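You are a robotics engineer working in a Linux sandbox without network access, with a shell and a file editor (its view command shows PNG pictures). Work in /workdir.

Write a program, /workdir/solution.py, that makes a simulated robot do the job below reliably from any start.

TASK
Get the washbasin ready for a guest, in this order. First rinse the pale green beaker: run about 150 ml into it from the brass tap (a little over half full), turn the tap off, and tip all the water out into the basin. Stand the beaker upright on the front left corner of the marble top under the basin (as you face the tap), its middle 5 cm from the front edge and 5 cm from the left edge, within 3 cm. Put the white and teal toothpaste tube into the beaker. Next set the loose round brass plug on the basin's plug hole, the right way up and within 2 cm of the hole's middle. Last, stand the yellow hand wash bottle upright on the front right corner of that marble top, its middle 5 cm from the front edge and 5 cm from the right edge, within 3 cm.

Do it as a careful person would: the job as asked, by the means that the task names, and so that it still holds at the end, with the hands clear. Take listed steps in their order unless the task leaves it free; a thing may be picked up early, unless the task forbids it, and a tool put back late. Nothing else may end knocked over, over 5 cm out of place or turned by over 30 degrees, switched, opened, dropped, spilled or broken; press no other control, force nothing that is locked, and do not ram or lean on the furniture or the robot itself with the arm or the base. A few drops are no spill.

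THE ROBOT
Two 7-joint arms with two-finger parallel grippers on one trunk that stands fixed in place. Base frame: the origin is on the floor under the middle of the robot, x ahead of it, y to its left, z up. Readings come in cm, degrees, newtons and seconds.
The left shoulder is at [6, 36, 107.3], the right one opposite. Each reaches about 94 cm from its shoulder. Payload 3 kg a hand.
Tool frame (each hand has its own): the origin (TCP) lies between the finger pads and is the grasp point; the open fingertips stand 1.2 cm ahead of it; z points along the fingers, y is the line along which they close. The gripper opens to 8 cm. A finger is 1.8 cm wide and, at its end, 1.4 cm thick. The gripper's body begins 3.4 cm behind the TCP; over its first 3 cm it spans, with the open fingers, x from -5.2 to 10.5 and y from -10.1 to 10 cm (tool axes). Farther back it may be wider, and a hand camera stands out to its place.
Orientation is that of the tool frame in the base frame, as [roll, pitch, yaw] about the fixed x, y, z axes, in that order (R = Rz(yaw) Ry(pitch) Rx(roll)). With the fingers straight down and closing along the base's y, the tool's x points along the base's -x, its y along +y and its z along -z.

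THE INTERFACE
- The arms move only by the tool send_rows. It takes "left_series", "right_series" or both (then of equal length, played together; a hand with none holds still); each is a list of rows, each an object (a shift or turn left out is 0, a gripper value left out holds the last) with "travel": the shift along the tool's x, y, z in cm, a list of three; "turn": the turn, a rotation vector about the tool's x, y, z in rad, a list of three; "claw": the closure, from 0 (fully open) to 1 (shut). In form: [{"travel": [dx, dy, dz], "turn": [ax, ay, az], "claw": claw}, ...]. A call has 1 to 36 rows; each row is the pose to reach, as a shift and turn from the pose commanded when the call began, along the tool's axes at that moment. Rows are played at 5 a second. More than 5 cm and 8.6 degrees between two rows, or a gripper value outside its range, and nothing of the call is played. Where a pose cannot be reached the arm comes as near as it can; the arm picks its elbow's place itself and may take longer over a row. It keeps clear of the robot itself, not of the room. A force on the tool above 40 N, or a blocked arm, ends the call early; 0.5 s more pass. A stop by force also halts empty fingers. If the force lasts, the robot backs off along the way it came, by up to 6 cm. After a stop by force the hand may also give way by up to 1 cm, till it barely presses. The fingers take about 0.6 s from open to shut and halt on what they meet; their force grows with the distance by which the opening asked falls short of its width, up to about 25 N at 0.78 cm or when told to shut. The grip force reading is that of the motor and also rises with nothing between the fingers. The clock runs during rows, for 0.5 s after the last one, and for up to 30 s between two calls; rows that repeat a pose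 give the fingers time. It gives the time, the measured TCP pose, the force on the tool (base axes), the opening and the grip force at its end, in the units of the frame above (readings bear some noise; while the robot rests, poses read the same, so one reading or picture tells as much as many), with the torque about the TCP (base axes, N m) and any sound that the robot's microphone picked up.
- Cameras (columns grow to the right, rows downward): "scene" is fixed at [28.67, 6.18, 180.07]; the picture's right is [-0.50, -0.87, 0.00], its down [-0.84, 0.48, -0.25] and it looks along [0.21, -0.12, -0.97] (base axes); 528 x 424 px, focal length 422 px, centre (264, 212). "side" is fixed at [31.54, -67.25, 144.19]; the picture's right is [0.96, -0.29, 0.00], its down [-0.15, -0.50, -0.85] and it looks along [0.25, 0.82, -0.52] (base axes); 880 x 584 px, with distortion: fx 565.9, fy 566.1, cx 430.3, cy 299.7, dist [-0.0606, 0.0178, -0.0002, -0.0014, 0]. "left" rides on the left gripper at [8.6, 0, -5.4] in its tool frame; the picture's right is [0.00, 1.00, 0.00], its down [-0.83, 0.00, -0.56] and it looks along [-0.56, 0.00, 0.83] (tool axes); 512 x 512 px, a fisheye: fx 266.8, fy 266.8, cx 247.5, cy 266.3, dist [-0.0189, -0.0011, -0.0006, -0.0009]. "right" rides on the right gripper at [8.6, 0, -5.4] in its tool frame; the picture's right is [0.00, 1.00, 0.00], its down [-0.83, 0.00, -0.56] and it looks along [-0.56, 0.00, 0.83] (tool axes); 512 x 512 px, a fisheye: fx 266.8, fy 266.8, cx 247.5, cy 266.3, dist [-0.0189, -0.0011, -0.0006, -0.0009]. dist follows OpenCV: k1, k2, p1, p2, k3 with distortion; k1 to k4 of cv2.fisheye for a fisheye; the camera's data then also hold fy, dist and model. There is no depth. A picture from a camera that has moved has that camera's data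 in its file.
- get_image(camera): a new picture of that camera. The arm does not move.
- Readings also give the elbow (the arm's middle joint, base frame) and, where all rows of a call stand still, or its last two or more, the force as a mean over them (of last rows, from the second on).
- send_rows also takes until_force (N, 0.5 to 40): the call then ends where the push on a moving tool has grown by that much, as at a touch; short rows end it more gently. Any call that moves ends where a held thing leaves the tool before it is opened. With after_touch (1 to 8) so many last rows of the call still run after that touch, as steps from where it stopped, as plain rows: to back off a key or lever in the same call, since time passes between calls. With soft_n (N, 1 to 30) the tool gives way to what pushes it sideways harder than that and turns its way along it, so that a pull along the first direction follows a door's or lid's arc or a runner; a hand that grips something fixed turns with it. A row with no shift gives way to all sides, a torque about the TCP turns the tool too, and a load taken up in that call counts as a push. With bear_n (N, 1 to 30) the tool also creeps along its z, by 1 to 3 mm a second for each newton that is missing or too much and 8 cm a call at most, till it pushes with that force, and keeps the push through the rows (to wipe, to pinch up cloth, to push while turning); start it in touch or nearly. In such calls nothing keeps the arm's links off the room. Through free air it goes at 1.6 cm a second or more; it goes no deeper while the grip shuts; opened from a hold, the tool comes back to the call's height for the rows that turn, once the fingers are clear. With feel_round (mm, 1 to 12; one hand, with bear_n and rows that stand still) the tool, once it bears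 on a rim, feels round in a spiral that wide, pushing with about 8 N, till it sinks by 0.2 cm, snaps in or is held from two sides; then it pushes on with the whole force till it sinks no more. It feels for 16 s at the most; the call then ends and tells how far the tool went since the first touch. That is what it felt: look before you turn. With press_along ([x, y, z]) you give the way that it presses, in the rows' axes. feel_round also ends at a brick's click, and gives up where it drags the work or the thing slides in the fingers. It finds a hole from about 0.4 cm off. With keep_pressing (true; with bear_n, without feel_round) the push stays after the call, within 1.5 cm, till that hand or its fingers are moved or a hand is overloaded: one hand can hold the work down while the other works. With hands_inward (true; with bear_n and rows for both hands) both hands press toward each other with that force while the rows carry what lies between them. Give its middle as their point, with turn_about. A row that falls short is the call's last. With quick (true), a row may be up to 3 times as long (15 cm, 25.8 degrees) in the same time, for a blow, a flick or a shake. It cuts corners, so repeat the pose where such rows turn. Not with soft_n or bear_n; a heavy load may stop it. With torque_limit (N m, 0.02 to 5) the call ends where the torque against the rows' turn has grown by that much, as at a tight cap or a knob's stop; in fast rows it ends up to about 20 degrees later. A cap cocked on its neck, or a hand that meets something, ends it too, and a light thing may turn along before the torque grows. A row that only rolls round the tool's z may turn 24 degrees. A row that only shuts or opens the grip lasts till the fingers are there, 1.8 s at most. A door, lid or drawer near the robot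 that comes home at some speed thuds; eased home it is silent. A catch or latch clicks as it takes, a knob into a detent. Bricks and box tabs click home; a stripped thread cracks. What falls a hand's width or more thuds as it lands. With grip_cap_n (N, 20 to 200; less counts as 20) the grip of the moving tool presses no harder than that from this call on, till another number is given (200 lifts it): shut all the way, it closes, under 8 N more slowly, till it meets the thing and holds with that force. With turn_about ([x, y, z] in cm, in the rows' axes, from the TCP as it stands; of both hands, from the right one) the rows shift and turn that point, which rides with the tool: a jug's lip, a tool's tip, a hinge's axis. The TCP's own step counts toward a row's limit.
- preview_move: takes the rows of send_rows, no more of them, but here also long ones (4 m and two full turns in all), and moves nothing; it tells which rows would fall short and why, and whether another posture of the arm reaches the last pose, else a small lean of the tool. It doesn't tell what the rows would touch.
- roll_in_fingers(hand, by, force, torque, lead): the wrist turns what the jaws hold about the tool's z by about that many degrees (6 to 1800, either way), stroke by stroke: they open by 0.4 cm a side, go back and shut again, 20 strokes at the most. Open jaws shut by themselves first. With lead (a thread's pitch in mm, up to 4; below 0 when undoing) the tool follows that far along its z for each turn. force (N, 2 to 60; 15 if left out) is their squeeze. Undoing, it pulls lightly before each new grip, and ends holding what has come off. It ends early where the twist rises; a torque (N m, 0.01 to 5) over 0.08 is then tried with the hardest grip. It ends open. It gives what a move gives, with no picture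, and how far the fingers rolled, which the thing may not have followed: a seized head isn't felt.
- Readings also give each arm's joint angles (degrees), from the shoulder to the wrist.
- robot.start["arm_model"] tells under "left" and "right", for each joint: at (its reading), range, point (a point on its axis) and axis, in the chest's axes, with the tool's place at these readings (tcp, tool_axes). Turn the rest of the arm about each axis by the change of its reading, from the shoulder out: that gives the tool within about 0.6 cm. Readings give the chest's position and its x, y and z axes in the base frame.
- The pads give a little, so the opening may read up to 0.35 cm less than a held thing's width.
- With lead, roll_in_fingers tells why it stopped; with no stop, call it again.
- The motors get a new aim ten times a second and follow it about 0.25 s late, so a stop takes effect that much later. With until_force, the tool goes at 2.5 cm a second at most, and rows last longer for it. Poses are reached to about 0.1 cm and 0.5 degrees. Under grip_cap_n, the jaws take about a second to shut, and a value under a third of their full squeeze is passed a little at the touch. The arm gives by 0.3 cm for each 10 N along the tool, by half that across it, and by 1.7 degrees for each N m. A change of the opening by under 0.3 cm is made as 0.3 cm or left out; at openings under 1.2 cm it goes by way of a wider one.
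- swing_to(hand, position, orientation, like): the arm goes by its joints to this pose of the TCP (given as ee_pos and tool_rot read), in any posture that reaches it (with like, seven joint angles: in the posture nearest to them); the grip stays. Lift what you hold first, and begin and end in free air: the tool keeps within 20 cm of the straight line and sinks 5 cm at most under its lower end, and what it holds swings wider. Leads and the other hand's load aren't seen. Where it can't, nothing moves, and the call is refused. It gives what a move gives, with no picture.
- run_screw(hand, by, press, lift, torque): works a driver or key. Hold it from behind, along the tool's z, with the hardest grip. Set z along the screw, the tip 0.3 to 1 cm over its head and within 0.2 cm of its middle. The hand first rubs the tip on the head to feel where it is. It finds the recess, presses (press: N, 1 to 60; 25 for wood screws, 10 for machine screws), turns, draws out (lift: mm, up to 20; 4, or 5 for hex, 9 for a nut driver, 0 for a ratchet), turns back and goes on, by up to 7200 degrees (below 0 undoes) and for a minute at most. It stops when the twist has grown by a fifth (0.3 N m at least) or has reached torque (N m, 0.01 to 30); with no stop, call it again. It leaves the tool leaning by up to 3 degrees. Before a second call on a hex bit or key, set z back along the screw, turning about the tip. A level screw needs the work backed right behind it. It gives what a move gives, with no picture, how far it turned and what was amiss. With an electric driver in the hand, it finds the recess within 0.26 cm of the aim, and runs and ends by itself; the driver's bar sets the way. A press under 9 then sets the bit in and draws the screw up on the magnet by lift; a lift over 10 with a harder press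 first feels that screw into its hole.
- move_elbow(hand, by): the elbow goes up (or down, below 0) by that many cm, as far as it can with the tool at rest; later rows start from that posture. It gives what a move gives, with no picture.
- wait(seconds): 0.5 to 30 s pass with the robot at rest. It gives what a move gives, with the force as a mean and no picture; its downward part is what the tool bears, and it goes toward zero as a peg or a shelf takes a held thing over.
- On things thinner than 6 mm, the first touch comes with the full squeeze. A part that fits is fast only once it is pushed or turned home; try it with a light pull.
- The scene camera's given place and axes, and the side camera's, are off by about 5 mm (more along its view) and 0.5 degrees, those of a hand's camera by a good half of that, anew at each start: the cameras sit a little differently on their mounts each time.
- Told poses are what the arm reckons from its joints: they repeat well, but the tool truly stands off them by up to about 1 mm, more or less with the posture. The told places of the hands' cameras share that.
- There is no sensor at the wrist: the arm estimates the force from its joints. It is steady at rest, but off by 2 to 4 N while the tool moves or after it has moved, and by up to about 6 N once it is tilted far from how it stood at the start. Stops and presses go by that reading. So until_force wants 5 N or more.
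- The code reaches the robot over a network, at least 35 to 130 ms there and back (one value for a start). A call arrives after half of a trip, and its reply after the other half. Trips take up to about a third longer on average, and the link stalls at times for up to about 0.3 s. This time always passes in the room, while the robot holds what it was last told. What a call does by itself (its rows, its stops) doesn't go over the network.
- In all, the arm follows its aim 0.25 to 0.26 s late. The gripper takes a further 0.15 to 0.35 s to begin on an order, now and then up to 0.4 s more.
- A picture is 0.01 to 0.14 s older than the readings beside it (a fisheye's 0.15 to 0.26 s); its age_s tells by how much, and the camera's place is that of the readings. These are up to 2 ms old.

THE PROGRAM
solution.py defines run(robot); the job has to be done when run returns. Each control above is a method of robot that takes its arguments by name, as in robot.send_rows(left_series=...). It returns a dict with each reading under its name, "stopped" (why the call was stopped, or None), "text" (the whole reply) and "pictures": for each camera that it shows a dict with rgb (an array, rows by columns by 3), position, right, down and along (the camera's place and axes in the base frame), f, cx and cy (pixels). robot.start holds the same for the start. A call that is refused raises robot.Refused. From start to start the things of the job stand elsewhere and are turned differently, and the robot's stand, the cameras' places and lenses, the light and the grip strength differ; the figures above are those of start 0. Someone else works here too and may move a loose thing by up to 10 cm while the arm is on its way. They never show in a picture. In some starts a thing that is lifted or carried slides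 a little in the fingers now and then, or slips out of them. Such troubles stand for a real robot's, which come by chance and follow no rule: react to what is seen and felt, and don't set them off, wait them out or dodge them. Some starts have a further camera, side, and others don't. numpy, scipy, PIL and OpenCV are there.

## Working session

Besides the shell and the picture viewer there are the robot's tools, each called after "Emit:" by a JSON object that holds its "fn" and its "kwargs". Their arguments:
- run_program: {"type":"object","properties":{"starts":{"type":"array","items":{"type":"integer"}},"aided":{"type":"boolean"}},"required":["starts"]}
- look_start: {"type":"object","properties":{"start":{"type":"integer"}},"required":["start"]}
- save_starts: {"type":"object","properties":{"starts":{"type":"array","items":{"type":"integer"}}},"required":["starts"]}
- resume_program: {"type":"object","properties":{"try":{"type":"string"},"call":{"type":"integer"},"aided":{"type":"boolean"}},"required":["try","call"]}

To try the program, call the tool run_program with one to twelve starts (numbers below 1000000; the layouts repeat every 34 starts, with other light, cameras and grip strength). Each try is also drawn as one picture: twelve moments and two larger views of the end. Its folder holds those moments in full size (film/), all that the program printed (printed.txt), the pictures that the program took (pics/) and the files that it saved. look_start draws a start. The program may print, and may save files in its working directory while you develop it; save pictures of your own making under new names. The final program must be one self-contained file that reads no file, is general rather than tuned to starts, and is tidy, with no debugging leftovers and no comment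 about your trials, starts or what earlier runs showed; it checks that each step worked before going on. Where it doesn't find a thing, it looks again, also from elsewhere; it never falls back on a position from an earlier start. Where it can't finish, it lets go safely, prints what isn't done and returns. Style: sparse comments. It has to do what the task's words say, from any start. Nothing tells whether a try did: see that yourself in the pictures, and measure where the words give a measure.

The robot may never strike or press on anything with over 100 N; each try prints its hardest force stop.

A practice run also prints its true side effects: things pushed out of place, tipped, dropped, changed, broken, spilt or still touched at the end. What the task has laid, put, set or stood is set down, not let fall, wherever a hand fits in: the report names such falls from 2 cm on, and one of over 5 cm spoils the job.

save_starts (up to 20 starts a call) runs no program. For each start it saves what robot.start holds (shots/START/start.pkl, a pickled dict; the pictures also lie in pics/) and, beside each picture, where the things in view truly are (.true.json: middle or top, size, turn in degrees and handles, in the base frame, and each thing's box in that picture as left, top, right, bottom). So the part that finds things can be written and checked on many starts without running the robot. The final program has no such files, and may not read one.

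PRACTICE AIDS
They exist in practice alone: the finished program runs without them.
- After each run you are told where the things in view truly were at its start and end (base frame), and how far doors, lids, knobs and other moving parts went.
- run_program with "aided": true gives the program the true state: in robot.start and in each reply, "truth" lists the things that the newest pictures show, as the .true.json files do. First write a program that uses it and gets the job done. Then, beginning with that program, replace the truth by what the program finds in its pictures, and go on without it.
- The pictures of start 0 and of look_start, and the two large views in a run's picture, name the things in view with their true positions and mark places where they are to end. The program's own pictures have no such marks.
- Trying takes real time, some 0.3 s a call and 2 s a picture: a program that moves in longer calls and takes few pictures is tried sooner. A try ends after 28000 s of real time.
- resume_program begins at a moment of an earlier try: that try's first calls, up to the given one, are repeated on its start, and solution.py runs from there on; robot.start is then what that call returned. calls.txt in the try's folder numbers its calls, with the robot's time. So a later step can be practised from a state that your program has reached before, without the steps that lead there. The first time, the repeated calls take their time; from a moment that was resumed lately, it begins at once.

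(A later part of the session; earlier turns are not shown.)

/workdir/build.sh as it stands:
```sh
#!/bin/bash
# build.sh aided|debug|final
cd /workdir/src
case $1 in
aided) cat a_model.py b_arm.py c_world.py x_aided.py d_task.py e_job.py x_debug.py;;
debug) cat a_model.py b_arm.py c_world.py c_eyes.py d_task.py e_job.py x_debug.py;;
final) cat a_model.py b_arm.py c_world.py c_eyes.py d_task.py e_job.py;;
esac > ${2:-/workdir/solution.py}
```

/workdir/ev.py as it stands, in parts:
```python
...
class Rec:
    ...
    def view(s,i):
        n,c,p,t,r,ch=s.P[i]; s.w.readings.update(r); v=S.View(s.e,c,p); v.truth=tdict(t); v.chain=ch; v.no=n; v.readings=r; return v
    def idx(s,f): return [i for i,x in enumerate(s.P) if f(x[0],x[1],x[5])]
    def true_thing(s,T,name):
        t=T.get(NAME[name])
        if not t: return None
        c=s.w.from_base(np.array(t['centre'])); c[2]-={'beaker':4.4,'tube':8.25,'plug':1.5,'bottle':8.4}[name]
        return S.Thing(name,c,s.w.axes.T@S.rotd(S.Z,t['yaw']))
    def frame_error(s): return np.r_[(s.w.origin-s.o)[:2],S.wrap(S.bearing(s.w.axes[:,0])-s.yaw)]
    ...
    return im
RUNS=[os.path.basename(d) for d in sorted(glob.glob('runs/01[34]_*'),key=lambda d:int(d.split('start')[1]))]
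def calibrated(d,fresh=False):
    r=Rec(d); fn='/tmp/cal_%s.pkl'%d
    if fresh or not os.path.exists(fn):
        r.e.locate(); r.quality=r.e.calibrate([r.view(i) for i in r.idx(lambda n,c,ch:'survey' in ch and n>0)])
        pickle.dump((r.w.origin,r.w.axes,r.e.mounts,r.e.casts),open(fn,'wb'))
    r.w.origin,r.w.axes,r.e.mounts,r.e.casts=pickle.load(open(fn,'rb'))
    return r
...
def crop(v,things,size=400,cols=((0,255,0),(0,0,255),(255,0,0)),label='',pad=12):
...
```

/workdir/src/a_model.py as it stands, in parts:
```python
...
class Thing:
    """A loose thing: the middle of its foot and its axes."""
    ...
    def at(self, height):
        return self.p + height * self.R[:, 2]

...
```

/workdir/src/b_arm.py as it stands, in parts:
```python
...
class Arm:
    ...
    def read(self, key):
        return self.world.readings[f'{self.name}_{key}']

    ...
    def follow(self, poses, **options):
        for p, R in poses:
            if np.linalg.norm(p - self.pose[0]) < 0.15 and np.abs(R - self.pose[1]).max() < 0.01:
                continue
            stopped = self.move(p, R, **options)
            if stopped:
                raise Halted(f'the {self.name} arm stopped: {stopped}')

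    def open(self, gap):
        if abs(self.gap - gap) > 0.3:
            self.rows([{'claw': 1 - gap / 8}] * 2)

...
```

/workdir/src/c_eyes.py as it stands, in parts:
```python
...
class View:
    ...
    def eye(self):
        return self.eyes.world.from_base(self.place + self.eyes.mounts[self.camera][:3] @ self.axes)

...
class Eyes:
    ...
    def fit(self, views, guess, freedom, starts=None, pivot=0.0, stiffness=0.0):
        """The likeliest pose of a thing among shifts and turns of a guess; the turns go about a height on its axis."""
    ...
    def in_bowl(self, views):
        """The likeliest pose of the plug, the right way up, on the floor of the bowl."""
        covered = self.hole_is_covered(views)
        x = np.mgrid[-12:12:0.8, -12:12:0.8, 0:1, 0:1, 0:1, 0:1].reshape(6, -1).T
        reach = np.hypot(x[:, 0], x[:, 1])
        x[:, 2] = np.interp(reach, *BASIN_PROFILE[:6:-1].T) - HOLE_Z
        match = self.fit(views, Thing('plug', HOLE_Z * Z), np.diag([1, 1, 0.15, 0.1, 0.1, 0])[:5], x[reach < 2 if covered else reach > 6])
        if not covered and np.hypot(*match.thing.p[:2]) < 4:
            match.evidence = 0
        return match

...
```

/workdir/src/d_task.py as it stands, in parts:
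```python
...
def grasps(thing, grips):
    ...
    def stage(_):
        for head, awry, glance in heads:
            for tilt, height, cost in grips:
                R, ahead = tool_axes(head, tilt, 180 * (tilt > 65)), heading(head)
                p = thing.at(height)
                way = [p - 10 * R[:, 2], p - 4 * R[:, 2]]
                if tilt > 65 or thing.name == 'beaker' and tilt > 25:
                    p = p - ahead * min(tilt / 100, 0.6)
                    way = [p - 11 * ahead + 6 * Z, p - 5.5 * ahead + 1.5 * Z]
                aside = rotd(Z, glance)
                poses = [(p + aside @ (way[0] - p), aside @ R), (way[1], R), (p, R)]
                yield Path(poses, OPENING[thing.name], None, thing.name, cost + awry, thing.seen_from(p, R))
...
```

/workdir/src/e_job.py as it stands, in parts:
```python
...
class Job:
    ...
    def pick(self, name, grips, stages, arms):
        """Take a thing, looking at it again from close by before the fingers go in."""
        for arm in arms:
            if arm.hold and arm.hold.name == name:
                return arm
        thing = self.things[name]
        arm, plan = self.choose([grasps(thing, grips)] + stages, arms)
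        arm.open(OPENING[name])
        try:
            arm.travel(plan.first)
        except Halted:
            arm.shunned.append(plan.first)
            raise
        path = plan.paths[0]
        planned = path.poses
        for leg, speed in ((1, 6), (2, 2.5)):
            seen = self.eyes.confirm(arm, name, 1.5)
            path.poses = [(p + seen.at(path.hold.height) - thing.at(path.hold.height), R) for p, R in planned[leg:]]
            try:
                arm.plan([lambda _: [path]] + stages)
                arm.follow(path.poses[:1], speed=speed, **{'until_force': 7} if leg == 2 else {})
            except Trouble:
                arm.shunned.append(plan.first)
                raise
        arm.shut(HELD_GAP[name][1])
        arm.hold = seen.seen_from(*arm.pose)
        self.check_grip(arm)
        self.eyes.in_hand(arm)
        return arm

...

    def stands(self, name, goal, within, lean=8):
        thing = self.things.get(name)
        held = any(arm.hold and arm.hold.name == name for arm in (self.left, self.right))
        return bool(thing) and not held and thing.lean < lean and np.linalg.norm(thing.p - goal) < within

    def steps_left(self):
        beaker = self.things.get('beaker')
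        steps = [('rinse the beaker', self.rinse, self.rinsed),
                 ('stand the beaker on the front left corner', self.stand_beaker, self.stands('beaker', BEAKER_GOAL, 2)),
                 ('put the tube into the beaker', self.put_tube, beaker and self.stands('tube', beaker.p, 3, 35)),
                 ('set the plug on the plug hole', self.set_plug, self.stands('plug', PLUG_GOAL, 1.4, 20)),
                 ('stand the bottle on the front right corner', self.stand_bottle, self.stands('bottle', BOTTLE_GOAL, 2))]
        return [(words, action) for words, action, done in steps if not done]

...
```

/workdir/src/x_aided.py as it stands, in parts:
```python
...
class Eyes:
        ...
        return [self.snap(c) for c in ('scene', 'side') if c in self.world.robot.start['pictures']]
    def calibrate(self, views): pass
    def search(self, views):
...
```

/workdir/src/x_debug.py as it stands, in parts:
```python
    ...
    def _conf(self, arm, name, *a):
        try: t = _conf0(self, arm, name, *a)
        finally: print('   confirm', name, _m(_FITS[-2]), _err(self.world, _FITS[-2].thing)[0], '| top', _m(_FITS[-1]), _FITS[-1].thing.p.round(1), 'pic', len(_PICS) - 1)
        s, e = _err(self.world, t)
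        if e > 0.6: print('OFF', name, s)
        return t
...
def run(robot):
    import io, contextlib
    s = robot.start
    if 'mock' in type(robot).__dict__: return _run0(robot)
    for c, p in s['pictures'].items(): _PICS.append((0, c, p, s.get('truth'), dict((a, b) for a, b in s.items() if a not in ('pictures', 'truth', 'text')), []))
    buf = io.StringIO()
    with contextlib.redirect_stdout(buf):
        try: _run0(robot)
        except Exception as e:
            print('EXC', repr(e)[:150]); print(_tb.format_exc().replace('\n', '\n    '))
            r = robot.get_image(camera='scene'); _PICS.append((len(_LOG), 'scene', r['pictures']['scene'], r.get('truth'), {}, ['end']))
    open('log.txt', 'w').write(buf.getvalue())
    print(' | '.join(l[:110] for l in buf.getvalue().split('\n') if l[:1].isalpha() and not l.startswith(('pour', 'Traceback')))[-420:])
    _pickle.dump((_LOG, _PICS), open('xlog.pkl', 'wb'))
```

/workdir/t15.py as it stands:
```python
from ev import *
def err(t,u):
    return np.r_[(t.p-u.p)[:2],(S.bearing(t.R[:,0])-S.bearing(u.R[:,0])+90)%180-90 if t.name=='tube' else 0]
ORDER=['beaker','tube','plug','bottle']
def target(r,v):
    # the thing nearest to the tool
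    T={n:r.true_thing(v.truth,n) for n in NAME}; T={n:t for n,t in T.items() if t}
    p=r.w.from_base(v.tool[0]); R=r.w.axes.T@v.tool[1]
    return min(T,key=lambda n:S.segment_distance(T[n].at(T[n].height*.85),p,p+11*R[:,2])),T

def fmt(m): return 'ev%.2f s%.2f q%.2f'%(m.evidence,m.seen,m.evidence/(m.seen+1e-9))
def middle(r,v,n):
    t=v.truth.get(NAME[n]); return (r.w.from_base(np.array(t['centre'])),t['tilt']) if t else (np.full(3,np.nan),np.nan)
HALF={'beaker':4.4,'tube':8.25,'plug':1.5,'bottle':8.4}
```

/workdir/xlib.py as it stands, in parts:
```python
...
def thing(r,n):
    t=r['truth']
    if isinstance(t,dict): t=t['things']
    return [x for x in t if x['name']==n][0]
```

Emit:
{"fn": "run_program", "kwargs": {"starts": [148,149,150,151,152,153,154,155,156,157,158,159], "aided": true}}

```text
start 148: the program ran to its end; ended at 437 s after 204 calls; force stops 0; side effects: none; picture: runs/016_start148/film.png
truly, at the start (base frame, cm): rinsing beaker middle [56.1, 18.2, 81.0], turned 179.0 degrees; basin middle [65.4, -0.6, 83.9], turned 0.0 degrees; vanity top middle [64.6, -1.1, 76.0], turned 0.0 degrees; toothpaste tube middle [49.0, -20.0, 84.8], turned 0.0 degrees; basin plug middle [60.2, -22.5, 78.1], turned -1.0 degrees; plug hole top [65.4, -0.6, 78.7], turned 0.0 degrees; hand wash bottle middle [82.6, -21.8, 85.0], turned 86.0 degrees; temperature knob middle [82.0, 7.3, 112.2], turned to 0.0 degrees (shut -45.0, open 45.0); tap lever middle [81.0, 7.3, 107.1], turned to 0.0 degrees (shut 0.0, open 48.0); bottle cap middle [82.6, -21.8, 93.0], turned 86.0 degrees
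truly, at the end (base frame, cm): rinsing beaker middle [49.2, 17.4, 81.0], turned -136.0 degrees; basin middle [65.4, -0.6, 83.9], turned 0.0 degrees; vanity top middle [64.6, -1.1, 76.0], turned 0.0 degrees; toothpaste tube middle [49.1, 17.4, 85.3], turned 1.0 degrees; basin plug middle [65.4, -0.6, 80.2], turned -16.0 degrees; plug hole top [65.4, -0.6, 78.7], turned 0.0 degrees; hand wash bottle middle [49.3, -19.5, 85.0], turned 71.0 degrees
truly, parts that move: temperature knob turns from -45 (shut) to 45 (open) degrees: 0 at the start, -0.4 to 0.6 on the way, 0.6 at the end; tap lever turns from 0 (shut) to 48 (open) degrees: 0 at the start, 0 to 10.1 on the way, -0 at the end; vanity drawer slides from 0 (shut) to 300 (open) mm: 0 at the start, 0 to 0 on the way, 0 at the end
OFF plug [-0.7 -0.3 78.7] lean 8 err [-0.5 -0.5  0. ] true tilt 0

start 149: the program ran to its end; ended at 465 s after 215 calls; force stops 0; side effects: none; picture: runs/016_start149/film.png
truly, at the start (base frame, cm): rinsing beaker middle [57.3, 19.4, 81.0], turned 87.0 degrees; basin middle [65.4, -0.6, 83.9], turned 0.0 degrees; vanity top middle [64.6, -1.1, 76.0], turned 0.0 degrees; toothpaste tube middle [49.0, -20.0, 84.8], turned 0.0 degrees; basin plug middle [59.0, -21.0, 78.1], turned 0.0 degrees; plug hole top [65.4, -0.6, 78.7], turned 0.0 degrees; hand wash bottle middle [74.6, -19.9, 85.0], turned 82.0 degrees; temperature knob middle [82.0, 7.3, 112.2], turned to 0.0 degrees (shut -45.0, open 45.0); tap lever middle [81.0, 7.3, 107.1], turned to 0.0 degrees (shut 0.0, open 48.0); bottle cap middle [74.6, -19.9, 93.0], turned 82.0 degrees
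truly, at the end (base frame, cm): rinsing beaker middle [49.1, 17.2, 81.0], turned 132.0 degrees; basin middle [65.4, -0.6, 83.9], turned 0.0 degrees; vanity top middle [64.6, -1.1, 76.0], turned 0.0 degrees; toothpaste tube middle [49.0, 17.2, 85.3], turned 0.0 degrees; basin plug middle [65.3, -0.6, 80.2], turned -29.0 degrees; plug hole top [65.4, -0.6, 78.7], turned 0.0 degrees; hand wash bottle middle [49.3, -19.4, 85.0], turned 82.0 degrees
truly, parts that move: temperature knob turns from -45 (shut) to 45 (open) degrees: 0 at the start, -0.4 to 0.6 on the way, 0.6 at the end; tap lever turns from 0 (shut) to 48 (open) degrees: 0 at the start, 0 to 9.9 on the way, -0 at the end; vanity drawer slides from 0 (shut) to 300 (open) mm: 0 at the start, 0 to 0 on the way, 0 at the end

start 150: the program ran to its end; ended at 657 s after 323 calls; force stops 0; side effects: none; picture: runs/016_start150/film.png
truly, at the start (base frame, cm): rinsing beaker middle [32.7, 16.0, 81.0], turned 45.0 degrees; basin middle [53.7, 10.5, 83.9], turned 45.0 degrees; vanity top middle [53.5, 9.5, 76.0], turned 45.0 degrees; toothpaste tube middle [55.9, -14.9, 84.8], turned 45.0 degrees; basin plug middle [60.0, -8.8, 78.1], turned 37.0 degrees; plug hole top [53.7, 10.5, 78.7], turned 45.0 degrees; hand wash bottle middle [75.7, 5.6, 85.0], turned 128.0 degrees; temperature knob middle [59.9, 27.7, 112.2], turned to 0.0 degrees (shut -45.0, open 45.0); tap lever middle [59.2, 27.1, 107.1], turned to 0.0 degrees (shut 0.0, open 48.0); bottle cap middle [75.7, 5.6, 93.0], turned 128.0 degrees
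truly, at the end (base frame, cm): rinsing beaker middle [29.5, 11.5, 81.0], turned 76.0 degrees; basin middle [53.7, 10.5, 83.9], turned 45.0 degrees; vanity top middle [53.5, 9.5, 76.0], turned 45.0 degrees; toothpaste tube middle [29.6, 11.5, 85.3], turned 59.0 degrees; basin plug middle [53.7, 10.4, 80.2], turned 12.0 degrees; plug hole top [53.7, 10.5, 78.7], turned 45.0 degrees; hand wash bottle middle [55.7, -14.4, 85.0], turned 128.0 degrees; temperature knob middle [59.9, 27.7, 112.2], turned to 0.5 degrees (shut -45.0, open 45.0); tap lever middle [59.2, 27.1, 107.1], turned to -0.0 degrees (shut 0.0, open 48.0)
truly, parts that move: temperature knob turns from -45 (shut) to 45 (open) degrees: 0 at the start, -0.2 to 0.5 on the way, 0.5 at the end; tap lever turns from 0 (shut) to 48 (open) degrees: 0 at the start, 0 to 9.8 on the way, -0 at the end; vanity drawer slides from 0 (shut) to 300 (open) mm: 0 at the start, 0 to 0 on the way, 0 at the end
ot where it was | Trouble: the right arm stopped: stopped in row 12 (right hand): the held thing left the tool; the commanded po | the plug is not in the fingers | Trouble: the right arm stopped: stopped in row 11 (right hand): the held thing left the tool; the commanded po | the plug is not in the fingers | Trouble: the right arm stopped: stopped in row 9 (right hand): the force on the tool changed by as much as was

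start 151: the program ran to its end; ended at 446 s after 215 calls; force stops 0; side effects: none; picture: runs/016_start151/film.png
truly, at the start (base frame, cm): rinsing beaker middle [42.5, 19.9, 81.0], turned -75.0 degrees; basin middle [60.4, 4.4, 83.9], turned 0.0 degrees; vanity top middle [59.6, 3.9, 76.0], turned 0.0 degrees; toothpaste tube middle [44.0, -15.0, 84.8], turned 0.0 degrees; basin plug middle [54.0, -16.0, 78.1], turned 0.0 degrees; plug hole top [60.4, 4.4, 78.7], turned 0.0 degrees; hand wash bottle middle [77.4, -15.8, 85.0], turned -88.0 degrees; temperature knob middle [77.0, 12.3, 112.2], turned to 0.0 degrees (shut -45.0, open 45.0); tap lever middle [76.0, 12.3, 107.1], turned to 0.0 degrees (shut 0.0, open 48.0)
truly, at the end (base frame, cm): rinsing beaker middle [44.2, 22.2, 81.0], turned -75.0 degrees; basin middle [60.4, 4.4, 83.9], turned 0.0 degrees; vanity top middle [59.6, 3.9, 76.0], turned 0.0 degrees; toothpaste tube middle [44.0, 22.2, 85.3], turned 0.0 degrees; basin plug middle [60.4, 4.4, 80.2], turned -18.0 degrees; plug hole top [60.4, 4.4, 78.7], turned 0.0 degrees; hand wash bottle middle [44.1, -14.3, 85.0], turned 2.0 degrees
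truly, parts that move: temperature knob turns from -45 (shut) to 45 (open) degrees: 0 at the start, -0.5 to 0.9 on the way, 0.9 at the end; tap lever turns from 0 (shut) to 48 (open) degrees: 0 at the start, 0 to 9.4 on the way, -0 at the end; vanity drawer slides from 0 (shut) to 300 (open) mm: 0 at the start, 0 to 0 on the way, 0 at the end
OFF tube [-15.6  16.4  77.1] lean 6 err [ 0.2 -0.8  0. ] true tilt 0 | Trouble: the plug is not where it was

start 152: the program ran to its end; ended at 546 s after 250 calls; force stops 0; side effects: none; picture: runs/016_start152/film.png
truly, at the start (base frame, cm): rinsing beaker middle [39.8, 30.2, 81.0], turned 45.0 degrees; basin middle [60.8, 24.6, 83.9], turned 45.0 degrees; vanity top middle [60.6, 23.6, 76.0], turned 45.0 degrees; toothpaste tube middle [62.9, -0.7, 84.8], turned 45.0 degrees; basin plug middle [70.7, 5.6, 78.1], turned 45.0 degrees; plug hole top [60.8, 24.6, 78.7], turned 45.0 degrees; hand wash bottle middle [82.5, 19.9, 85.0], turned -125.0 degrees; temperature knob middle [66.9, 41.9, 112.2], turned to 0.0 degrees (shut -45.0, open 45.0); tap lever middle [66.3, 41.2, 107.1], turned to 0.0 degrees (shut 0.0, open 48.0)
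truly, at the end (base frame, cm): rinsing beaker middle [36.8, 25.7, 81.0], turned 61.0 degrees; basin middle [60.8, 24.6, 83.9], turned 45.0 degrees; vanity top middle [60.6, 23.6, 76.0], turned 45.0 degrees; toothpaste tube middle [36.9, 25.7, 85.3], turned 74.0 degrees; basin plug middle [60.8, 24.6, 80.2], turned 42.0 degrees; plug hole top [60.8, 24.6, 78.7], turned 45.0 degrees; hand wash bottle middle [62.9, 0.0, 85.0], turned -125.0 degrees; eucalyptus bunch middle [10.3, 81.0, 57.9], turned 45.0 degrees; tap lever middle [66.2, 41.2, 107.1], turned to -0.0 degrees (shut 0.0, open 48.0)
truly, parts that move: temperature knob turns from -45 (shut) to 45 (open) degrees: 0 at the start, -0.5 to 0.6 on the way, 0.6 at the end; tap lever turns from 0 (shut) to 48 (open) degrees: 0 at the start, 0 to 10.5 on the way, -0 at the end; vanity drawer slides from 0 (shut) to 300 (open) mm: 0 at the start, 0 to 0 on the way, 0 at the end
OFF tube [-15.6  18.9  77.1] lean 5 err [0.3 0.7 0. ] true tilt 0

start 153: the program ran to its end; ended at 517 s after 245 calls; force stops 0; side effects: none; picture: runs/016_start153/film.png
truly, at the start (base frame, cm): rinsing beaker middle [42.2, 21.3, 81.0], turned -89.0 degrees; basin middle [60.4, 4.4, 83.9], turned 0.0 degrees; vanity top middle [59.6, 3.9, 76.0], turned 0.0 degrees; toothpaste tube middle [44.0, -15.0, 84.8], turned 0.0 degrees; basin plug middle [54.0, -16.0, 78.1], turned 0.0 degrees; plug hole top [60.4, 4.4, 78.7], turned 0.0 degrees; hand wash bottle middle [63.8, -16.3, 85.0], turned 80.0 degrees; bottle cap middle [63.8, -16.3, 93.0], turned 80.0 degrees; temperature knob middle [77.0, 12.3, 112.2], turned to 0.0 degrees (shut -45.0, open 45.0); tap lever middle [76.0, 12.3, 107.1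], turned to 0.0 degrees (shut 0.0, open 48.0)
truly, at the end (base frame, cm): rinsing beaker middle [44.3, 22.2, 81.0], turned -90.0 degrees; basin middle [60.4, 4.4, 83.9], turned 0.0 degrees; vanity top middle [59.6, 3.9, 76.0], turned 0.0 degrees; toothpaste tube middle [44.0, 22.2, 85.3], turned -2.0 degrees; basin plug middle [60.4, 4.4, 80.2], turned -22.0 degrees; plug hole top [60.4, 4.4, 78.7], turned 0.0 degrees; hand wash bottle middle [44.2, -14.5, 85.0], turned 80.0 degrees
truly, parts that move: temperature knob turns from -45 (shut) to 45 (open) degrees: 0 at the start, -0.2 to 1 on the way, 1 at the end; tap lever turns from 0 (shut) to 48 (open) degrees: 0 at the start, 0 to 10.1 on the way, 0 at the end; vanity drawer slides from 0 (shut) to 300 (open) mm: 0 at the start, 0 to 0 on the way, 0 at the end
Trouble: the beaker is not where it was | OFF beaker [-11.9  17.5  76.6] lean 0 err [ 0.4 -0.6  0. ] true tilt 0 | OFF beaker [-12.1  17.4  76.6] lean 0 err [ 0.2 -0.7  0. ] true tilt 0

start 154: the program ran to its end; ended at 435 s after 207 calls; force stops 0; side effects: none; picture: runs/016_start154/film.png
truly, at the start (base frame, cm): rinsing beaker middle [59.5, 23.2, 81.0], turned 0.0 degrees; basin middle [70.4, 4.4, 83.9], turned 0.0 degrees; vanity top middle [69.6, 3.9, 76.0], turned 0.0 degrees; toothpaste tube middle [54.0, -15.0, 84.8], turned 0.0 degrees; basin plug middle [51.6, -8.3, 78.1], turned 180.0 degrees; plug hole top [70.4, 4.4, 78.7], turned 0.0 degrees; hand wash bottle middle [79.2, -17.0, 85.0], turned -176.0 degrees; bottle cap middle [79.2, -17.0, 93.0], turned -176.0 degrees; temperature knob middle [87.0, 12.3, 112.2], turned to 0.0 degrees (shut -45.0, open 45.0); tap lever middle [86.0, 12.3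, 107.1], turned to 0.0 degrees (shut 0.0, open 48.0)
truly, at the end (base frame, cm): rinsing beaker middle [54.2, 22.1, 81.0], turned 16.0 degrees; basin middle [70.4, 4.4, 83.9], turned 0.0 degrees; vanity top middle [69.6, 3.9, 76.0], turned 0.0 degrees; toothpaste tube middle [54.4, 22.0, 85.3], turned -1.0 degrees; basin plug middle [70.4, 4.3, 80.2], turned 180.0 degrees; plug hole top [70.4, 4.4, 78.7], turned 0.0 degrees; hand wash bottle middle [54.2, -14.3, 85.0], turned 154.0 degrees; bottle cap middle [54.2, -14.3, 93.0], turned 154.0 degrees
truly, parts that move: temperature knob turns from -45 (shut) to 45 (open) degrees: 0 at the start, -0.3 to 1 on the way, 1 at the end; tap lever turns from 0 (shut) to 48 (open) degrees: 0 at the start, 0 to 10 on the way, -0 at the end; vanity drawer slides from 0 (shut) to 300 (open) mm: 0 at the start, 0 to 0 on the way, 0 at the end
OFF tube [-18.2  18.2  77.2] lean 9 err [-1.   0.4  0. ] true tilt 0

start 155: the program ran to its end; ended at 448 s after 219 calls; force stops 0; side effects: none; picture: runs/016_start155/film.png
truly, at the start (base frame, cm): rinsing beaker middle [45.7, 22.5, 81.0], turned 77.0 degrees; basin middle [60.4, 4.4, 83.9], turned 0.0 degrees; vanity top middle [59.6, 3.9, 76.0], turned 0.0 degrees; toothpaste tube middle [44.0, -15.0, 84.8], turned 0.0 degrees; basin plug middle [54.0, -16.0, 78.1], turned 0.0 degrees; plug hole top [60.4, 4.4, 78.7], turned 0.0 degrees; hand wash bottle middle [66.7, -16.3, 85.0], turned -174.0 degrees; temperature knob middle [77.0, 12.3, 112.2], turned to 0.0 degrees (shut -45.0, open 45.0); tap lever middle [76.0, 12.3, 107.1], turned to 0.0 degrees (shut 0.0, open 48.0); bottle cap middle [66.7, -16.3, 93.0], turned -174.0 degrees
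truly, at the end (base frame, cm): rinsing beaker middle [44.4, 22.3, 81.0], turned 79.0 degrees; basin middle [60.4, 4.4, 83.9], turned 0.0 degrees; vanity top middle [59.6, 3.9, 76.0], turned 0.0 degrees; toothpaste tube middle [44.3, 22.3, 85.3], turned 0.0 degrees; basin plug middle [60.4, 4.4, 80.2], turned 15.0 degrees; plug hole top [60.4, 4.4, 78.7], turned 0.0 degrees; hand wash bottle middle [44.3, -14.4, 85.0], turned -159.0 degrees
truly, parts that move: temperature knob turns from -45 (shut) to 45 (open) degrees: 0 at the start, -0.6 to 0.7 on the way, 0.7 at the end; tap lever turns from 0 (shut) to 48 (open) degrees: 0 at the start, 0 to 9.8 on the way, -0 at the end; vanity drawer slides from 0 (shut) to 300 (open) mm: 0 at the start, 0 to 0 on the way, 0 at the end
OFF tube [-15.9  16.6  77.1] lean 5 err [ 0.  -0.6  0. ] true tilt 0

start 156: the program ran to its end; ended at 467 s after 229 calls; force stops 0; side effects: none; picture: runs/016_start156/film.png
truly, at the start (base frame, cm): rinsing beaker middle [38.1, 17.1, 81.0], turned 19.0 degrees; basin middle [55.4, -0.6, 83.9], turned 0.0 degrees; vanity top middle [54.6, -1.1, 76.0], turned 0.0 degrees; toothpaste tube middle [39.0, -20.0, 84.8], turned 0.0 degrees; basin plug middle [46.4, -18.8, 78.1], turned -96.0 degrees; plug hole top [55.4, -0.6, 78.7], turned 0.0 degrees; hand wash bottle middle [68.6, -19.1, 85.0], turned -84.0 degrees; temperature knob middle [72.0, 7.3, 112.2], turned to 0.0 degrees (shut -45.0, open 45.0); tap lever middle [71.0, 7.3, 107.1], turned to 0.0 degrees (shut 0.0, open 48.0); bottle cap middle [68.6, -19.1, 93.0], turned -84.0 degrees
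truly, at the end (base frame, cm): rinsing beaker middle [39.3, 17.3, 81.0], turned 18.0 degrees; basin middle [55.4, -0.6, 83.9], turned 0.0 degrees; vanity top middle [54.6, -1.1, 76.0], turned 0.0 degrees; toothpaste tube middle [39.3, 17.3, 85.3], turned 32.0 degrees; basin plug middle [55.4, -0.6, 80.2], turned -86.0 degrees; plug hole top [55.4, -0.6, 78.7], turned 0.0 degrees; hand wash bottle middle [39.3, -19.4, 85.0], turned -144.0 degrees; bar of soap middle [22.5, -82.0, 79.0], turned -90.0 degrees; bottle cap middle [39.3, -19.4, 93.0], turned -144.0 degrees; soap dish middle [22.5, -82.0, 77.8], turned -90.0 degrees
truly, parts that move: temperature knob turns from -45 (shut) to 45 (open) degrees: 0 at the start, -0.5 to 0.5 on the way, 0.5 at the end; tap lever turns from 0 (shut) to 48 (open) degrees: 0 at the start, 0 to 10.2 on the way, -0 at the end; vanity drawer slides from 0 (shut) to 300 (open) mm: 0 at the start, 0 to 0 on the way, 0 at the end

start 157: the program ran to its end; ended at 470 s after 225 calls; force stops 0; side effects: none; picture: runs/016_start157/film.png
truly, at the start (base frame, cm): rinsing beaker middle [49.5, 23.2, 81.0], turned 0.0 degrees; basin middle [60.4, 4.4, 83.9], turned 0.0 degrees; vanity top middle [59.6, 3.9, 76.0], turned 0.0 degrees; toothpaste tube middle [44.0, -15.0, 84.8], turned 0.0 degrees; basin plug middle [54.0, -16.0, 78.1], turned 0.0 degrees; plug hole top [60.4, 4.4, 78.7], turned 0.0 degrees; hand wash bottle middle [67.2, -14.8, 85.0], turned 91.0 degrees; temperature knob middle [77.0, 12.3, 112.2], turned to 0.0 degrees (shut -45.0, open 45.0); tap lever middle [76.0, 12.3, 107.1], turned to 0.0 degrees (shut 0.0, open 48.0); bottle cap middle [67.2, -14.8, 93.0], turned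 91.0 degrees
truly, at the end (base frame, cm): rinsing beaker middle [44.3, 22.3, 81.0], turned 1.0 degrees; basin middle [60.4, 4.4, 83.9], turned 0.0 degrees; vanity top middle [59.6, 3.9, 76.0], turned 0.0 degrees; toothpaste tube middle [44.1, 22.2, 85.3], turned 0.0 degrees; basin plug middle [60.4, 4.4, 80.2], turned -30.0 degrees; plug hole top [60.4, 4.4, 78.7], turned 0.0 degrees; hand wash bottle middle [44.2, -14.4, 85.0], turned 122.0 degrees
truly, parts that move: temperature knob turns from -45 (shut) to 45 (open) degrees: 0 at the start, -0.4 to 1.2 on the way, 1.2 at the end; tap lever turns from 0 (shut) to 48 (open) degrees: 0 at the start, 0 to 9.9 on the way, -0 at the end; vanity drawer slides from 0 (shut) to 300 (open) mm: 0 at the start, 0 to 0 on the way, 0 at the end
OFF tube [-14.4  17.7  77.2] lean 8 err [0.7 0.  0. ] true tilt 0 | OFF plug [ 0.  -0.8 79. ] lean 6 err [-0.2 -0.8  0.3] true tilt 0

start 158: the program ran to its end; ended at 440 s after 203 calls; force stops 0; side effects: none; picture: runs/016_start158/film.png
truly, at the start (base frame, cm): rinsing beaker middle [42.5, 23.1, 81.0], turned -24.0 degrees; basin middle [60.4, 4.4, 83.9], turned 0.0 degrees; vanity top middle [59.6, 3.9, 76.0], turned 0.0 degrees; toothpaste tube middle [44.0, -15.0, 84.8], turned 0.0 degrees; basin plug middle [54.0, -16.0, 78.1], turned 0.0 degrees; plug hole top [60.4, 4.4, 78.7], turned 0.0 degrees; hand wash bottle middle [69.9, -16.5, 85.0], turned -8.0 degrees; temperature knob middle [77.0, 12.3, 112.2], turned to 0.0 degrees (shut -45.0, open 45.0); tap lever middle [76.0, 12.3, 107.1], turned to 0.0 degrees (shut 0.0, open 48.0); bottle cap middle [69.9, -16.5, 93.0], turned -8.0 degrees
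truly, at the end (base frame, cm): rinsing beaker middle [44.1, 22.1, 81.0], turned -21.0 degrees; basin middle [60.4, 4.4, 83.9], turned 0.0 degrees; vanity top middle [59.6, 3.9, 76.0], turned 0.0 degrees; toothpaste tube middle [44.2, 22.1, 85.3], turned 0.0 degrees; basin plug middle [60.4, 4.4, 80.2], turned -30.0 degrees; plug hole top [60.4, 4.4, 78.7], turned 0.0 degrees; hand wash bottle middle [44.3, -14.4, 85.0], turned -7.0 degrees
truly, parts that move: temperature knob turns from -45 (shut) to 45 (open) degrees: 0 at the start, -0.7 to 1.7 on the way, 1.7 at the end; tap lever turns from 0 (shut) to 48 (open) degrees: 0 at the start, 0 to 9.5 on the way, -0 at the end; vanity drawer slides from 0 (shut) to 300 (open) mm: 0 at the start, 0 to 0 on the way, 0 at the end

start 159: the program ran to its end; ended at 445 s after 205 calls; force stops 0; side effects: none; picture: runs/016_start159/film.png
truly, at the start (base frame, cm): rinsing beaker middle [46.1, 12.4, 81.0], turned 104.0 degrees; basin middle [60.4, -5.6, 83.9], turned 0.0 degrees; vanity top middle [59.6, -6.1, 76.0], turned 0.0 degrees; toothpaste tube middle [44.0, -25.0, 84.8], turned 0.0 degrees; basin plug middle [55.0, -27.3, 78.1], turned 92.0 degrees; plug hole top [60.4, -5.6, 78.7], turned 0.0 degrees; hand wash bottle middle [77.3, -24.1, 85.0], turned -98.0 degrees; temperature knob middle [77.0, 2.3, 112.2], turned to 0.0 degrees (shut -45.0, open 45.0); tap lever middle [76.0, 2.3, 107.1], turned to 0.0 degrees (shut 0.0, open 48.0); bottle cap middle [77.3, -24.1, 93.0], turned -98.0 degrees
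truly, at the end (base frame, cm): rinsing beaker middle [44.3, 12.2, 81.0], turned 119.0 degrees; basin middle [60.4, -5.6, 83.9], turned 0.0 degrees; vanity top middle [59.6, -6.1, 76.0], turned 0.0 degrees; toothpaste tube middle [44.1, 12.1, 85.3], turned 1.0 degrees; basin plug middle [60.4, -5.6, 80.2], turned 60.0 degrees; plug hole top [60.4, -5.6, 78.7], turned 0.0 degrees; hand wash bottle middle [44.4, -24.5, 85.0], turned -23.0 degrees
truly, parts that move: temperature knob turns from -45 (shut) to 45 (open) degrees: 0 at the start, -0.1 to 1 on the way, 1 at the end; tap lever turns from 0 (shut) to 48 (open) degrees: 0 at the start, 0 to 9.4 on the way, 0 at the end; vanity drawer slides from 0 (shut) to 300 (open) mm: 0 at the start, 0 to 0 on the way, 0 at the end
```

```bash
cd /workdir; grep -n -B4 -A1 'Trouble' runs/016_start150/log.txt | grep -v 'plan ' | cut -c1-190; for s in 015_start137 015_start143 015_start147; do echo $s; grep -B3 'Trouble.*held thing left' runs/$s/log.txt | grep '^#' | cut -c1-150;  done; grep -c -e 'would meet' -e REFUSED runs/016*/log.txt | grep -v ':0'
```

```text
39-   confirm beaker ev0.49 s0.97 [-11.   18.8  76.6] lean 0 err [ 0.1 -0.   0. ] true tilt 0 | top ev0.49 s0.97 [-11.   18.8  76.6] pic 9
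41-#33 90.1 pick<rinse r [-16.4  22.   86.2] q [  16   60   68  137 -134  109  -43] F [-3.2, -2.1, 24.7] gap 8.0 0.0    
42-   confirm beaker ev-0.15 s0.91 [-11.   18.6  76.6] lean 0 err [5.3 2.8 0. ] true tilt 0 | top ev0.41 s0.78 [-16.3  15.7  76.6] pic 10
43:Trouble: the beaker is not where it was
44-#35 95.5 withdraw<recover r [-24.9  23.   90.3] q [  13   58   79  148 -124  117  -38] F [5.1, 2.7, -2.8] gap 8.0 0.0    
--
192-#176 397.8 carry<move_over_rim<set_plug r [ -9.3 -17.9  81.1] q [  11   36    8  111   53   48 -132] F [3.4, 2.4, 1.3] gap 1.55 41.2    
193-#177 400.2 carry<move_over_rim<set_plug r [-14.5 -16.2  81.1] q [   9   30   10  122   56   45 -137] F [3.3, 2.3, 1.0] gap 1.55 40.6    
194-#178 402.9 carry<move_over_rim<set_plug r [-14.4 -16.2  89.4] q [   8   19    9  124   52   51 -130] F [3.3, 0.9, 1.9] gap 0.0 31.3  stopped in row 12 (right hand): the held thing left t
195:Trouble: the right arm stopped: stopped in row 12 (right hand): the held thing left the tool; the commanded pose is now the measured one
196-the plug is not in the fingers
--
214-#193 430.9 carry<move_over_rim<set_plug r [-13.2 -15.5  81. ] q [  36   27  -11  126   84   31 -128] F [2.8, 2.9, -0.5] gap 1.62 41.7    
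215-#194 432.2 carry<move_over_rim<set_plug r [-14.4 -16.3  81.1] q [  36   26  -11  128   84   32 -130] F [3.2, 4.0, 1.5] gap 1.62 41.1    
216-#195 434.8 carry<move_over_rim<set_plug r [-14.5 -16.2  88.6] q [  37   15  -13  132   72   32 -117] F [3.2, 2.7, 1.2] gap 0.0 28.4  stopped in row 11 (right hand): the held thing left t
217:Trouble: the right arm stopped: stopped in row 11 (right hand): the held thing left the tool; the commanded pose is now the measured one
218-the plug is not in the fingers
--
236-#211 463.2 pick<move_over_rim<set_plug r [-14.4 -16.2  82.9] q [  40   24  -15  129   82   33 -127] F [2.8, 1.8, 0.0] gap 4.45 0.1    
237-   confirm plug ev0.53 s1.00 [-12.6 -14.8  76.6] lean 0 err [0.1 0.  0. ] true tilt 0 | top ev0.54 s1.00 [-12.5 -14.8  76.6] pic 42
239-#213 467.4 pick<move_over_rim<set_plug r [-12.7 -14.9  79.8] q [  39   30  -13  125   87   32 -130] F [2.6, 2.2, -0.5] gap 4.45 0.0  stopped in row 9 (right hand): the force on the tool 
240:Trouble: the right arm stopped: stopped in row 9 (right hand): the force on the tool changed by as much as was asked; the commanded pose now lies on the row's line, as far along as the t
241-#214 472.8 withdraw<recover r [-18.4 -20.1  86. ] q [  36   17  -18  134   75   36 -126] F [3.5, 2.1, 0.1] gap 4.45 0.0    
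015_start137
#130 299.2 carry<move_over_rim<put_tube r [-16.3 -19.3  91.7] q [ 55  -4 -26 149  -3  34  32] F [0.9, -0.4, -1.3] gap 1.22 32.0    
#131 301.2 carry<move_over_rim<put_tube r [-14.6 -16.3  91.8] q [ 56   1 -25 144   0  36  32] F [1.8, -0.5, 0.1] gap 1.22 32.0    
#132 303.1 carry<move_over_rim<put_tube r [-14.6 -16.3  96.6] q [ 55  -6 -24 142  -4  43  35] F [1.4, -0.7, 1.6] gap 0.0 25.4  stopped in row 8 (right
015_start143
#172 382.5 carry<move_over_rim<set_plug r [-15.6 -18.5  81.1] q [  56   21  -35  142  104   34 -137] F [1.1, -0.6, -0.3] gap 1.63 40.2    
#173 384.4 carry<move_over_rim<set_plug r [-14.4 -16.3  81.1] q [  57   23  -34  139  104   33 -134] F [1.1, 0.6, 0.5] gap 0.0 30.9  stopped in row 6 
015_start147
#138 304.3 carry<move_over_rim<put_tube r [-16.3 -19.3  91.8] q [ 61  -5 -32 149  -5  34  33] F [-0.3, -0.4, -5.8] gap 1.22 38.0    
#139 306.2 carry<move_over_rim<put_tube r [-14.6 -16.2  91.8] q [ 62   1 -31 144   0  36  32] F [-0.8, -0.6, -3.0] gap 1.22 38.0    
#140 308.6 carry<move_over_rim<put_tube r [-14.5 -16.3  98.5] q [ 60  -8 -29 141  -5  46  36] F [-1.4, 0.9, -3.1] gap 0.0 29.1  stopped in row 10 (rig
```

```bash
cd /workdir && grep -A1 'OFF beaker' -B1 runs/016_start153/log.txt runs/015_start147/log.txt | grep confirm | cut -c1-200; cat > t27.py <<'EOF'
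from t15 import *
import re
ims=[]
for d in ('016_start153','015_start147'):
    L=open('runs/%s/log.txt'%d).read().split('\n')
    for a,b in zip(L,L[1:]):
        if b.startswith('OFF beaker'):
            i=int(a.split()[-1]); r=calibrated(d); v=r.view(i); t=r.true_thing(v.truth,'beaker')
            m=r.e.fit([v],t,np.diag([1,1,0,0,0,.25])[[0,1,5]],stiffness=.06); m0=r.e.fit([v],t,np.diag([1,1,0,0,0,.25])[[0,1,5]]*.01)
            print(d,i,fmt(m),m.thing.p-t.p,fmt(m0),r.frame_error()); ims.append(crop(v,[t,m.thing],500,pad=30))
cv2.imwrite('v/a.png',np.hstack(ims))
EOF
python3 t27.py
```

```text
runs/016_start153/log.txt-   confirm beaker ev0.48 s1.00 [-11.9  17.5  76.6] lean 0 err [ 0.4 -0.6  0. ] true tilt 0 | top ev0.48 s1.00 [-11.9  17.5  76.6] pic 13
runs/016_start153/log.txt-   confirm beaker ev0.46 s0.95 [-12.1  17.4  76.6] lean 0 err [ 0.2 -0.7  0. ] true tilt 0 | top ev0.47 s0.95 [-12.   17.3  76.6] pic 14
runs/015_start147/log.txt-   confirm beaker ev0.45 s0.96 [-10.6  18.3  76.6] lean 0 err [ 0.3 -0.6  0. ] true tilt 0 | top ev0.45 s0.96 [-10.7  17.9  76.6] pic 10
016_start153 13 ev0.48 s1.00 q0.48 [0.04 0.05 0.  ] ev0.47 s1.00 q0.47 [0.07 0.03 0.14]
016_start153 14 ev0.47 s0.95 q0.49 [0.03 0.01 0.  ] ev0.47 s0.95 q0.49 [0.07 0.03 0.14]
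015_start147 10 ev0.43 s0.96 q0.45 [ 0.22 -0.5   0.  ] ev0.39 s0.95 q0.41 [ 0.01 -0.1   0.01]
```

View /workdir/v/a.png

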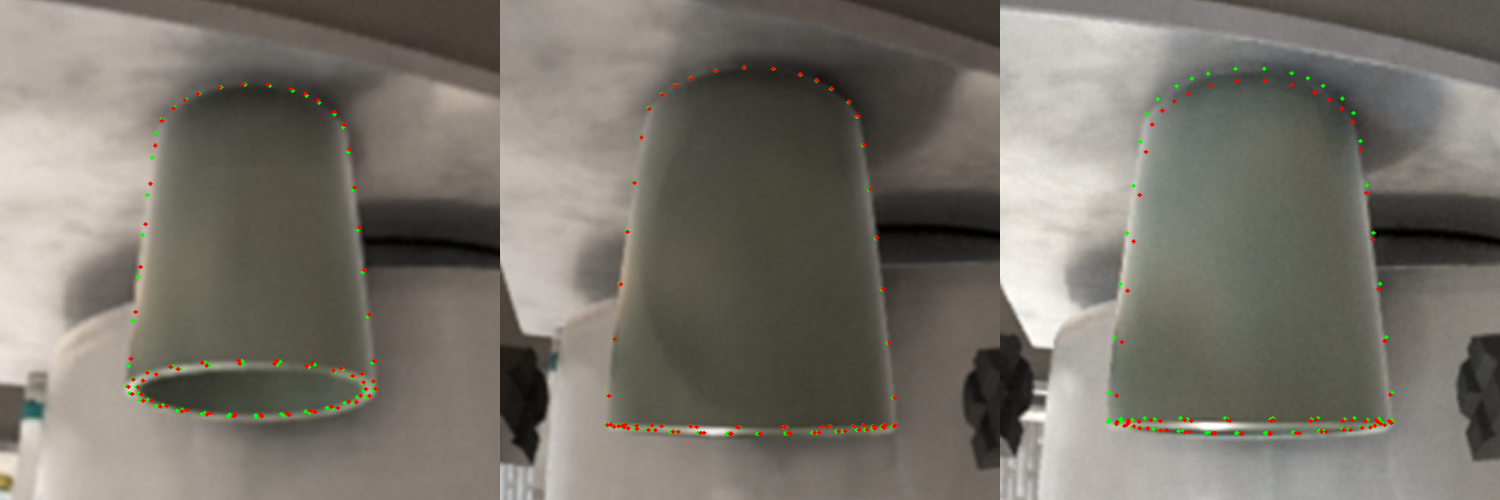

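```bash
cd /workdir && python3 - <<'EOF'
def sub(f,a,b,n=1):
    s=open(f).read(); assert s.count(a)>=1,(f,a); open(f,'w').write(s.replace(a,b,n))
sub('src/d_task.py',"""                    p = p - ahead * min(tilt / 100, 0.6)
                    way = [p - 11 * ahead + 6 * Z, p - 5.5 * ahead + 1.5 * Z]
""","""                    p, over = p - ahead * min(tilt / 100, 0.6), (thing.height + 1.7 - height) * Z
                    way = [p - 10 * ahead + over + 3.5 * Z, p - 5 * ahead + over]
""")
J='src/e_job.py'
sub(J,"for leg, speed in ((1, 6), (2, 2.5)):","for leg, force in ((1, 10), (2, 7)):")
sub(J,"arm.follow(path.poses[:1], speed=speed, **{'until_force': 7} if leg == 2 else {})","arm.follow(path.poses[:1], speed=2.5, until_force=force)")
sub('ev.py',"glob.glob('runs/01[34]_*')","glob.glob(os.environ.get('RUNS','runs/01[56]_*'))")
EOF
cat > t28.py <<'EOF'
from t15 import *
part=int(sys.argv[1])
for d in RUNS[part::2]:
    r=calibrated(d); out=[]
    ii=[i for i in r.idx(lambda n,c,ch:c in('left','right') and ('set_plug' in ch and 'confirm' in ch and 'set_down' in ch))]
    for i in ii[-1:]:
        v=r.view(i); mid,_=middle(r,v,'plug'); r.w.things.clear()
        x=np.mgrid[-2:2.1:0.8,-2:2.1:0.8,0:1,0:1,0:1,0:1].reshape(6,-1).T
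        for fr in (np.diag([1,1,.15,.1,.1,0])[:5],np.diag([1,1,.05,.03,.03,0])[:5],np.eye(6)[:2]):
            m=r.e.fit([v],S.Thing('plug',S.HOLE_Z*S.Z),fr,x); out.append('ev%.2f %s'%(m.evidence,(m.thing.at(1.5)-mid).round(1)))
    print(d[4:],' | '.join(out),flush=True)
EOF
(python3 t28.py 0 > /tmp/o0 2>&1 &  python3 t28.py 1 > /tmp/o1 2>&1; wait); cat /tmp/o0 /tmp/o1
```

```text
start136 ev0.48 [0.  0.  0.1] | ev0.49 [0.1 0.1 0. ] | ev0.49 [0.1 0.1 0. ]
start138 ev0.49 [-0.1 -0.1  0.3] | ev0.50 [0.1 0.1 0. ] | ev0.48 [0.1 0.1 0. ]
start140 ev0.46 [-0.3 -0.4  0.4] | ev0.46 [-0.1  0.   0. ] | ev0.46 [-0.1  0.   0. ]
start142 ev0.48 [-0.  -0.1 -0. ] | ev0.48 [ 0.  -0.  -0.1] | ev0.48 [ 0.  -0.1  0. ]
start144 ev0.45 [-0.1 -0.8  0.1] | ev0.47 [ 0.1 -0.   0.1] | ev0.47 [0.1 0.  0. ]
start146 ev0.50 [ 0.  -0.1  0.1] | ev0.50 [ 0.  -0.1  0. ] | ev0.50 [ 0.1 -0.1  0. ]
start148 ev0.46 [-0.5 -0.7  0.4] | ev0.48 [ 0.2 -0.   0.1] | ev0.48 [ 0.2 -0.   0. ]
start150 ev0.46 [-0.5 -0.1 -0.1] | ev0.49 [ 0.1  0.1 -0. ] | ev0.48 [0.1 0.  0. ]
start152 ev0.49 [ 0.1 -0.   0.1] | ev0.47 [ 0.2 -0.   0.1] | ev0.48 [0.2 0.  0. ]
start154 ev0.49 [ 0.2  0.  -0. ] | ev0.49 [0.2 0.  0. ] | ev0.48 [0.2 0.  0. ]
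start156 ev0.47 [ 0.2  0.2 -0. ] | ev0.48 [ 0.3  0.2 -0. ] | ev0.48 [0.2 0.2 0. ]
start158 ev0.48 [-0.1 -0.1  0.3] | ev0.49 [ 0.1  0.1 -0.1] | ev0.48 [0.1 0.1 0. ]
start137 ev0.47 [-0.  -0.1  0.1] | ev0.46 [-0.  -0.1  0. ] | ev0.46 [ 0.1 -0.1  0. ]
start139 ev0.50 [-0.   0.   0.1] | ev0.50 [ 0.   0.1 -0. ] | ev0.49 [0.  0.1 0. ]
start141 ev0.49 [ 0.1 -0.2 -0. ] | ev0.49 [ 0.1 -0.1 -0. ] | ev0.48 [ 0.1 -0.1  0. ]
start143 ev0.48 [ 0.2  0.1 -0. ] | ev0.47 [0.2 0.1 0.1] | ev0.48 [0.2 0.1 0. ]
start145 ev0.44 [-0.2 -0.7  0.2] | ev0.49 [0.1 0.  0.1] | ev0.47 [0.2 0.  0. ]
start147 ev0.47 [ 0.1  0.1 -0. ] | ev0.47 [ 0.1  0.  -0. ] | ev0.47 [0.1 0.  0. ]
start149 ev0.48 [0.1 0.1 0.1] | ev0.49 [0.1 0.1 0. ] | ev0.48 [0.1 0.1 0. ]
start151 ev0.48 [-0.1 -0.1  0. ] | ev0.49 [ 0. -0. -0.] | ev0.49 [ 0.  -0.1  0. ]
start153 ev0.48 [-0.  -0.   0.2] | ev0.49 [0.1 0.1 0. ] | ev0.48 [0.1 0.1 0. ]
start155 ev0.48 [ 0.2  0.1 -0.1] | ev0.47 [ 0.2  0.  -0. ] | ev0.47 [0.2 0.  0. ]
start157 ev0.47 [ 0.1  0.1 -0.1] | ev0.46 [ 0.1  0.  -0. ] | ev0.46 [0.1 0.  0. ]
start159 ev0.48 [-0.1 -0.1  0.2] | ev0.48 [ 0.1 -0.  -0. ] | ev0.50 [ 0.1 -0.1  0. ]
```

```bash
cd /workdir && python3 - <<'EOF'
def sub(f,a,b,n=1):
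    s=open(f).read(); assert s.count(a)>=1,(f,a); open(f,'w').write(s.replace(a,b,n))
sub('src/c_eyes.py',"np.diag([1, 1, 0.15, 0.1, 0.1, 0])[:5]","np.diag([1, 1, 0.05, 0.03, 0.03, 0])[:5]")
J='src/e_job.py'
sub(J,'''    def stands(self, name, goal, within, lean=8):
        thing = self.things.get(name)
        held = any(arm.hold and arm.hold.name == name for arm in (self.left, self.right))
        return bool(thing) and not held and thing.lean < lean and np.linalg.norm(thing.p - goal) < within
''','''    def stands(self, name, goal, within, lean=8, height=0):
        thing = self.things.get(name)
        return (thing is not None and name not in self.eyes.held() and thing.lean < lean
                and np.linalg.norm(thing.at(height) - height * Z - goal) < within)
''')
sub(J,"self.stands('tube', beaker.p, 3, 35)","self.stands('tube', beaker.p, 3, 35, 6)")
sub('src/x_aided.py',"    def calibrate(","    def held(self): return [arm.hold.name for arm in self.arms if arm.hold]\n    def calibrate(")
sub('src/x_debug.py',"if e > 0.6: print('OFF'","if e > (1.3 if name == 'tube' and t.p[2] > 77 else 0.7): print('OFF'")
sub('src/x_debug.py',"l[:110] for l","l.replace('Trouble: ','').replace('the ','').replace(' arm stopped','').replace('stopped in ','').replace(' (right hand)','').replace(' (left hand)','')[:48] for l")
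EOF
./build.sh debug
```

```text
(no output)
```

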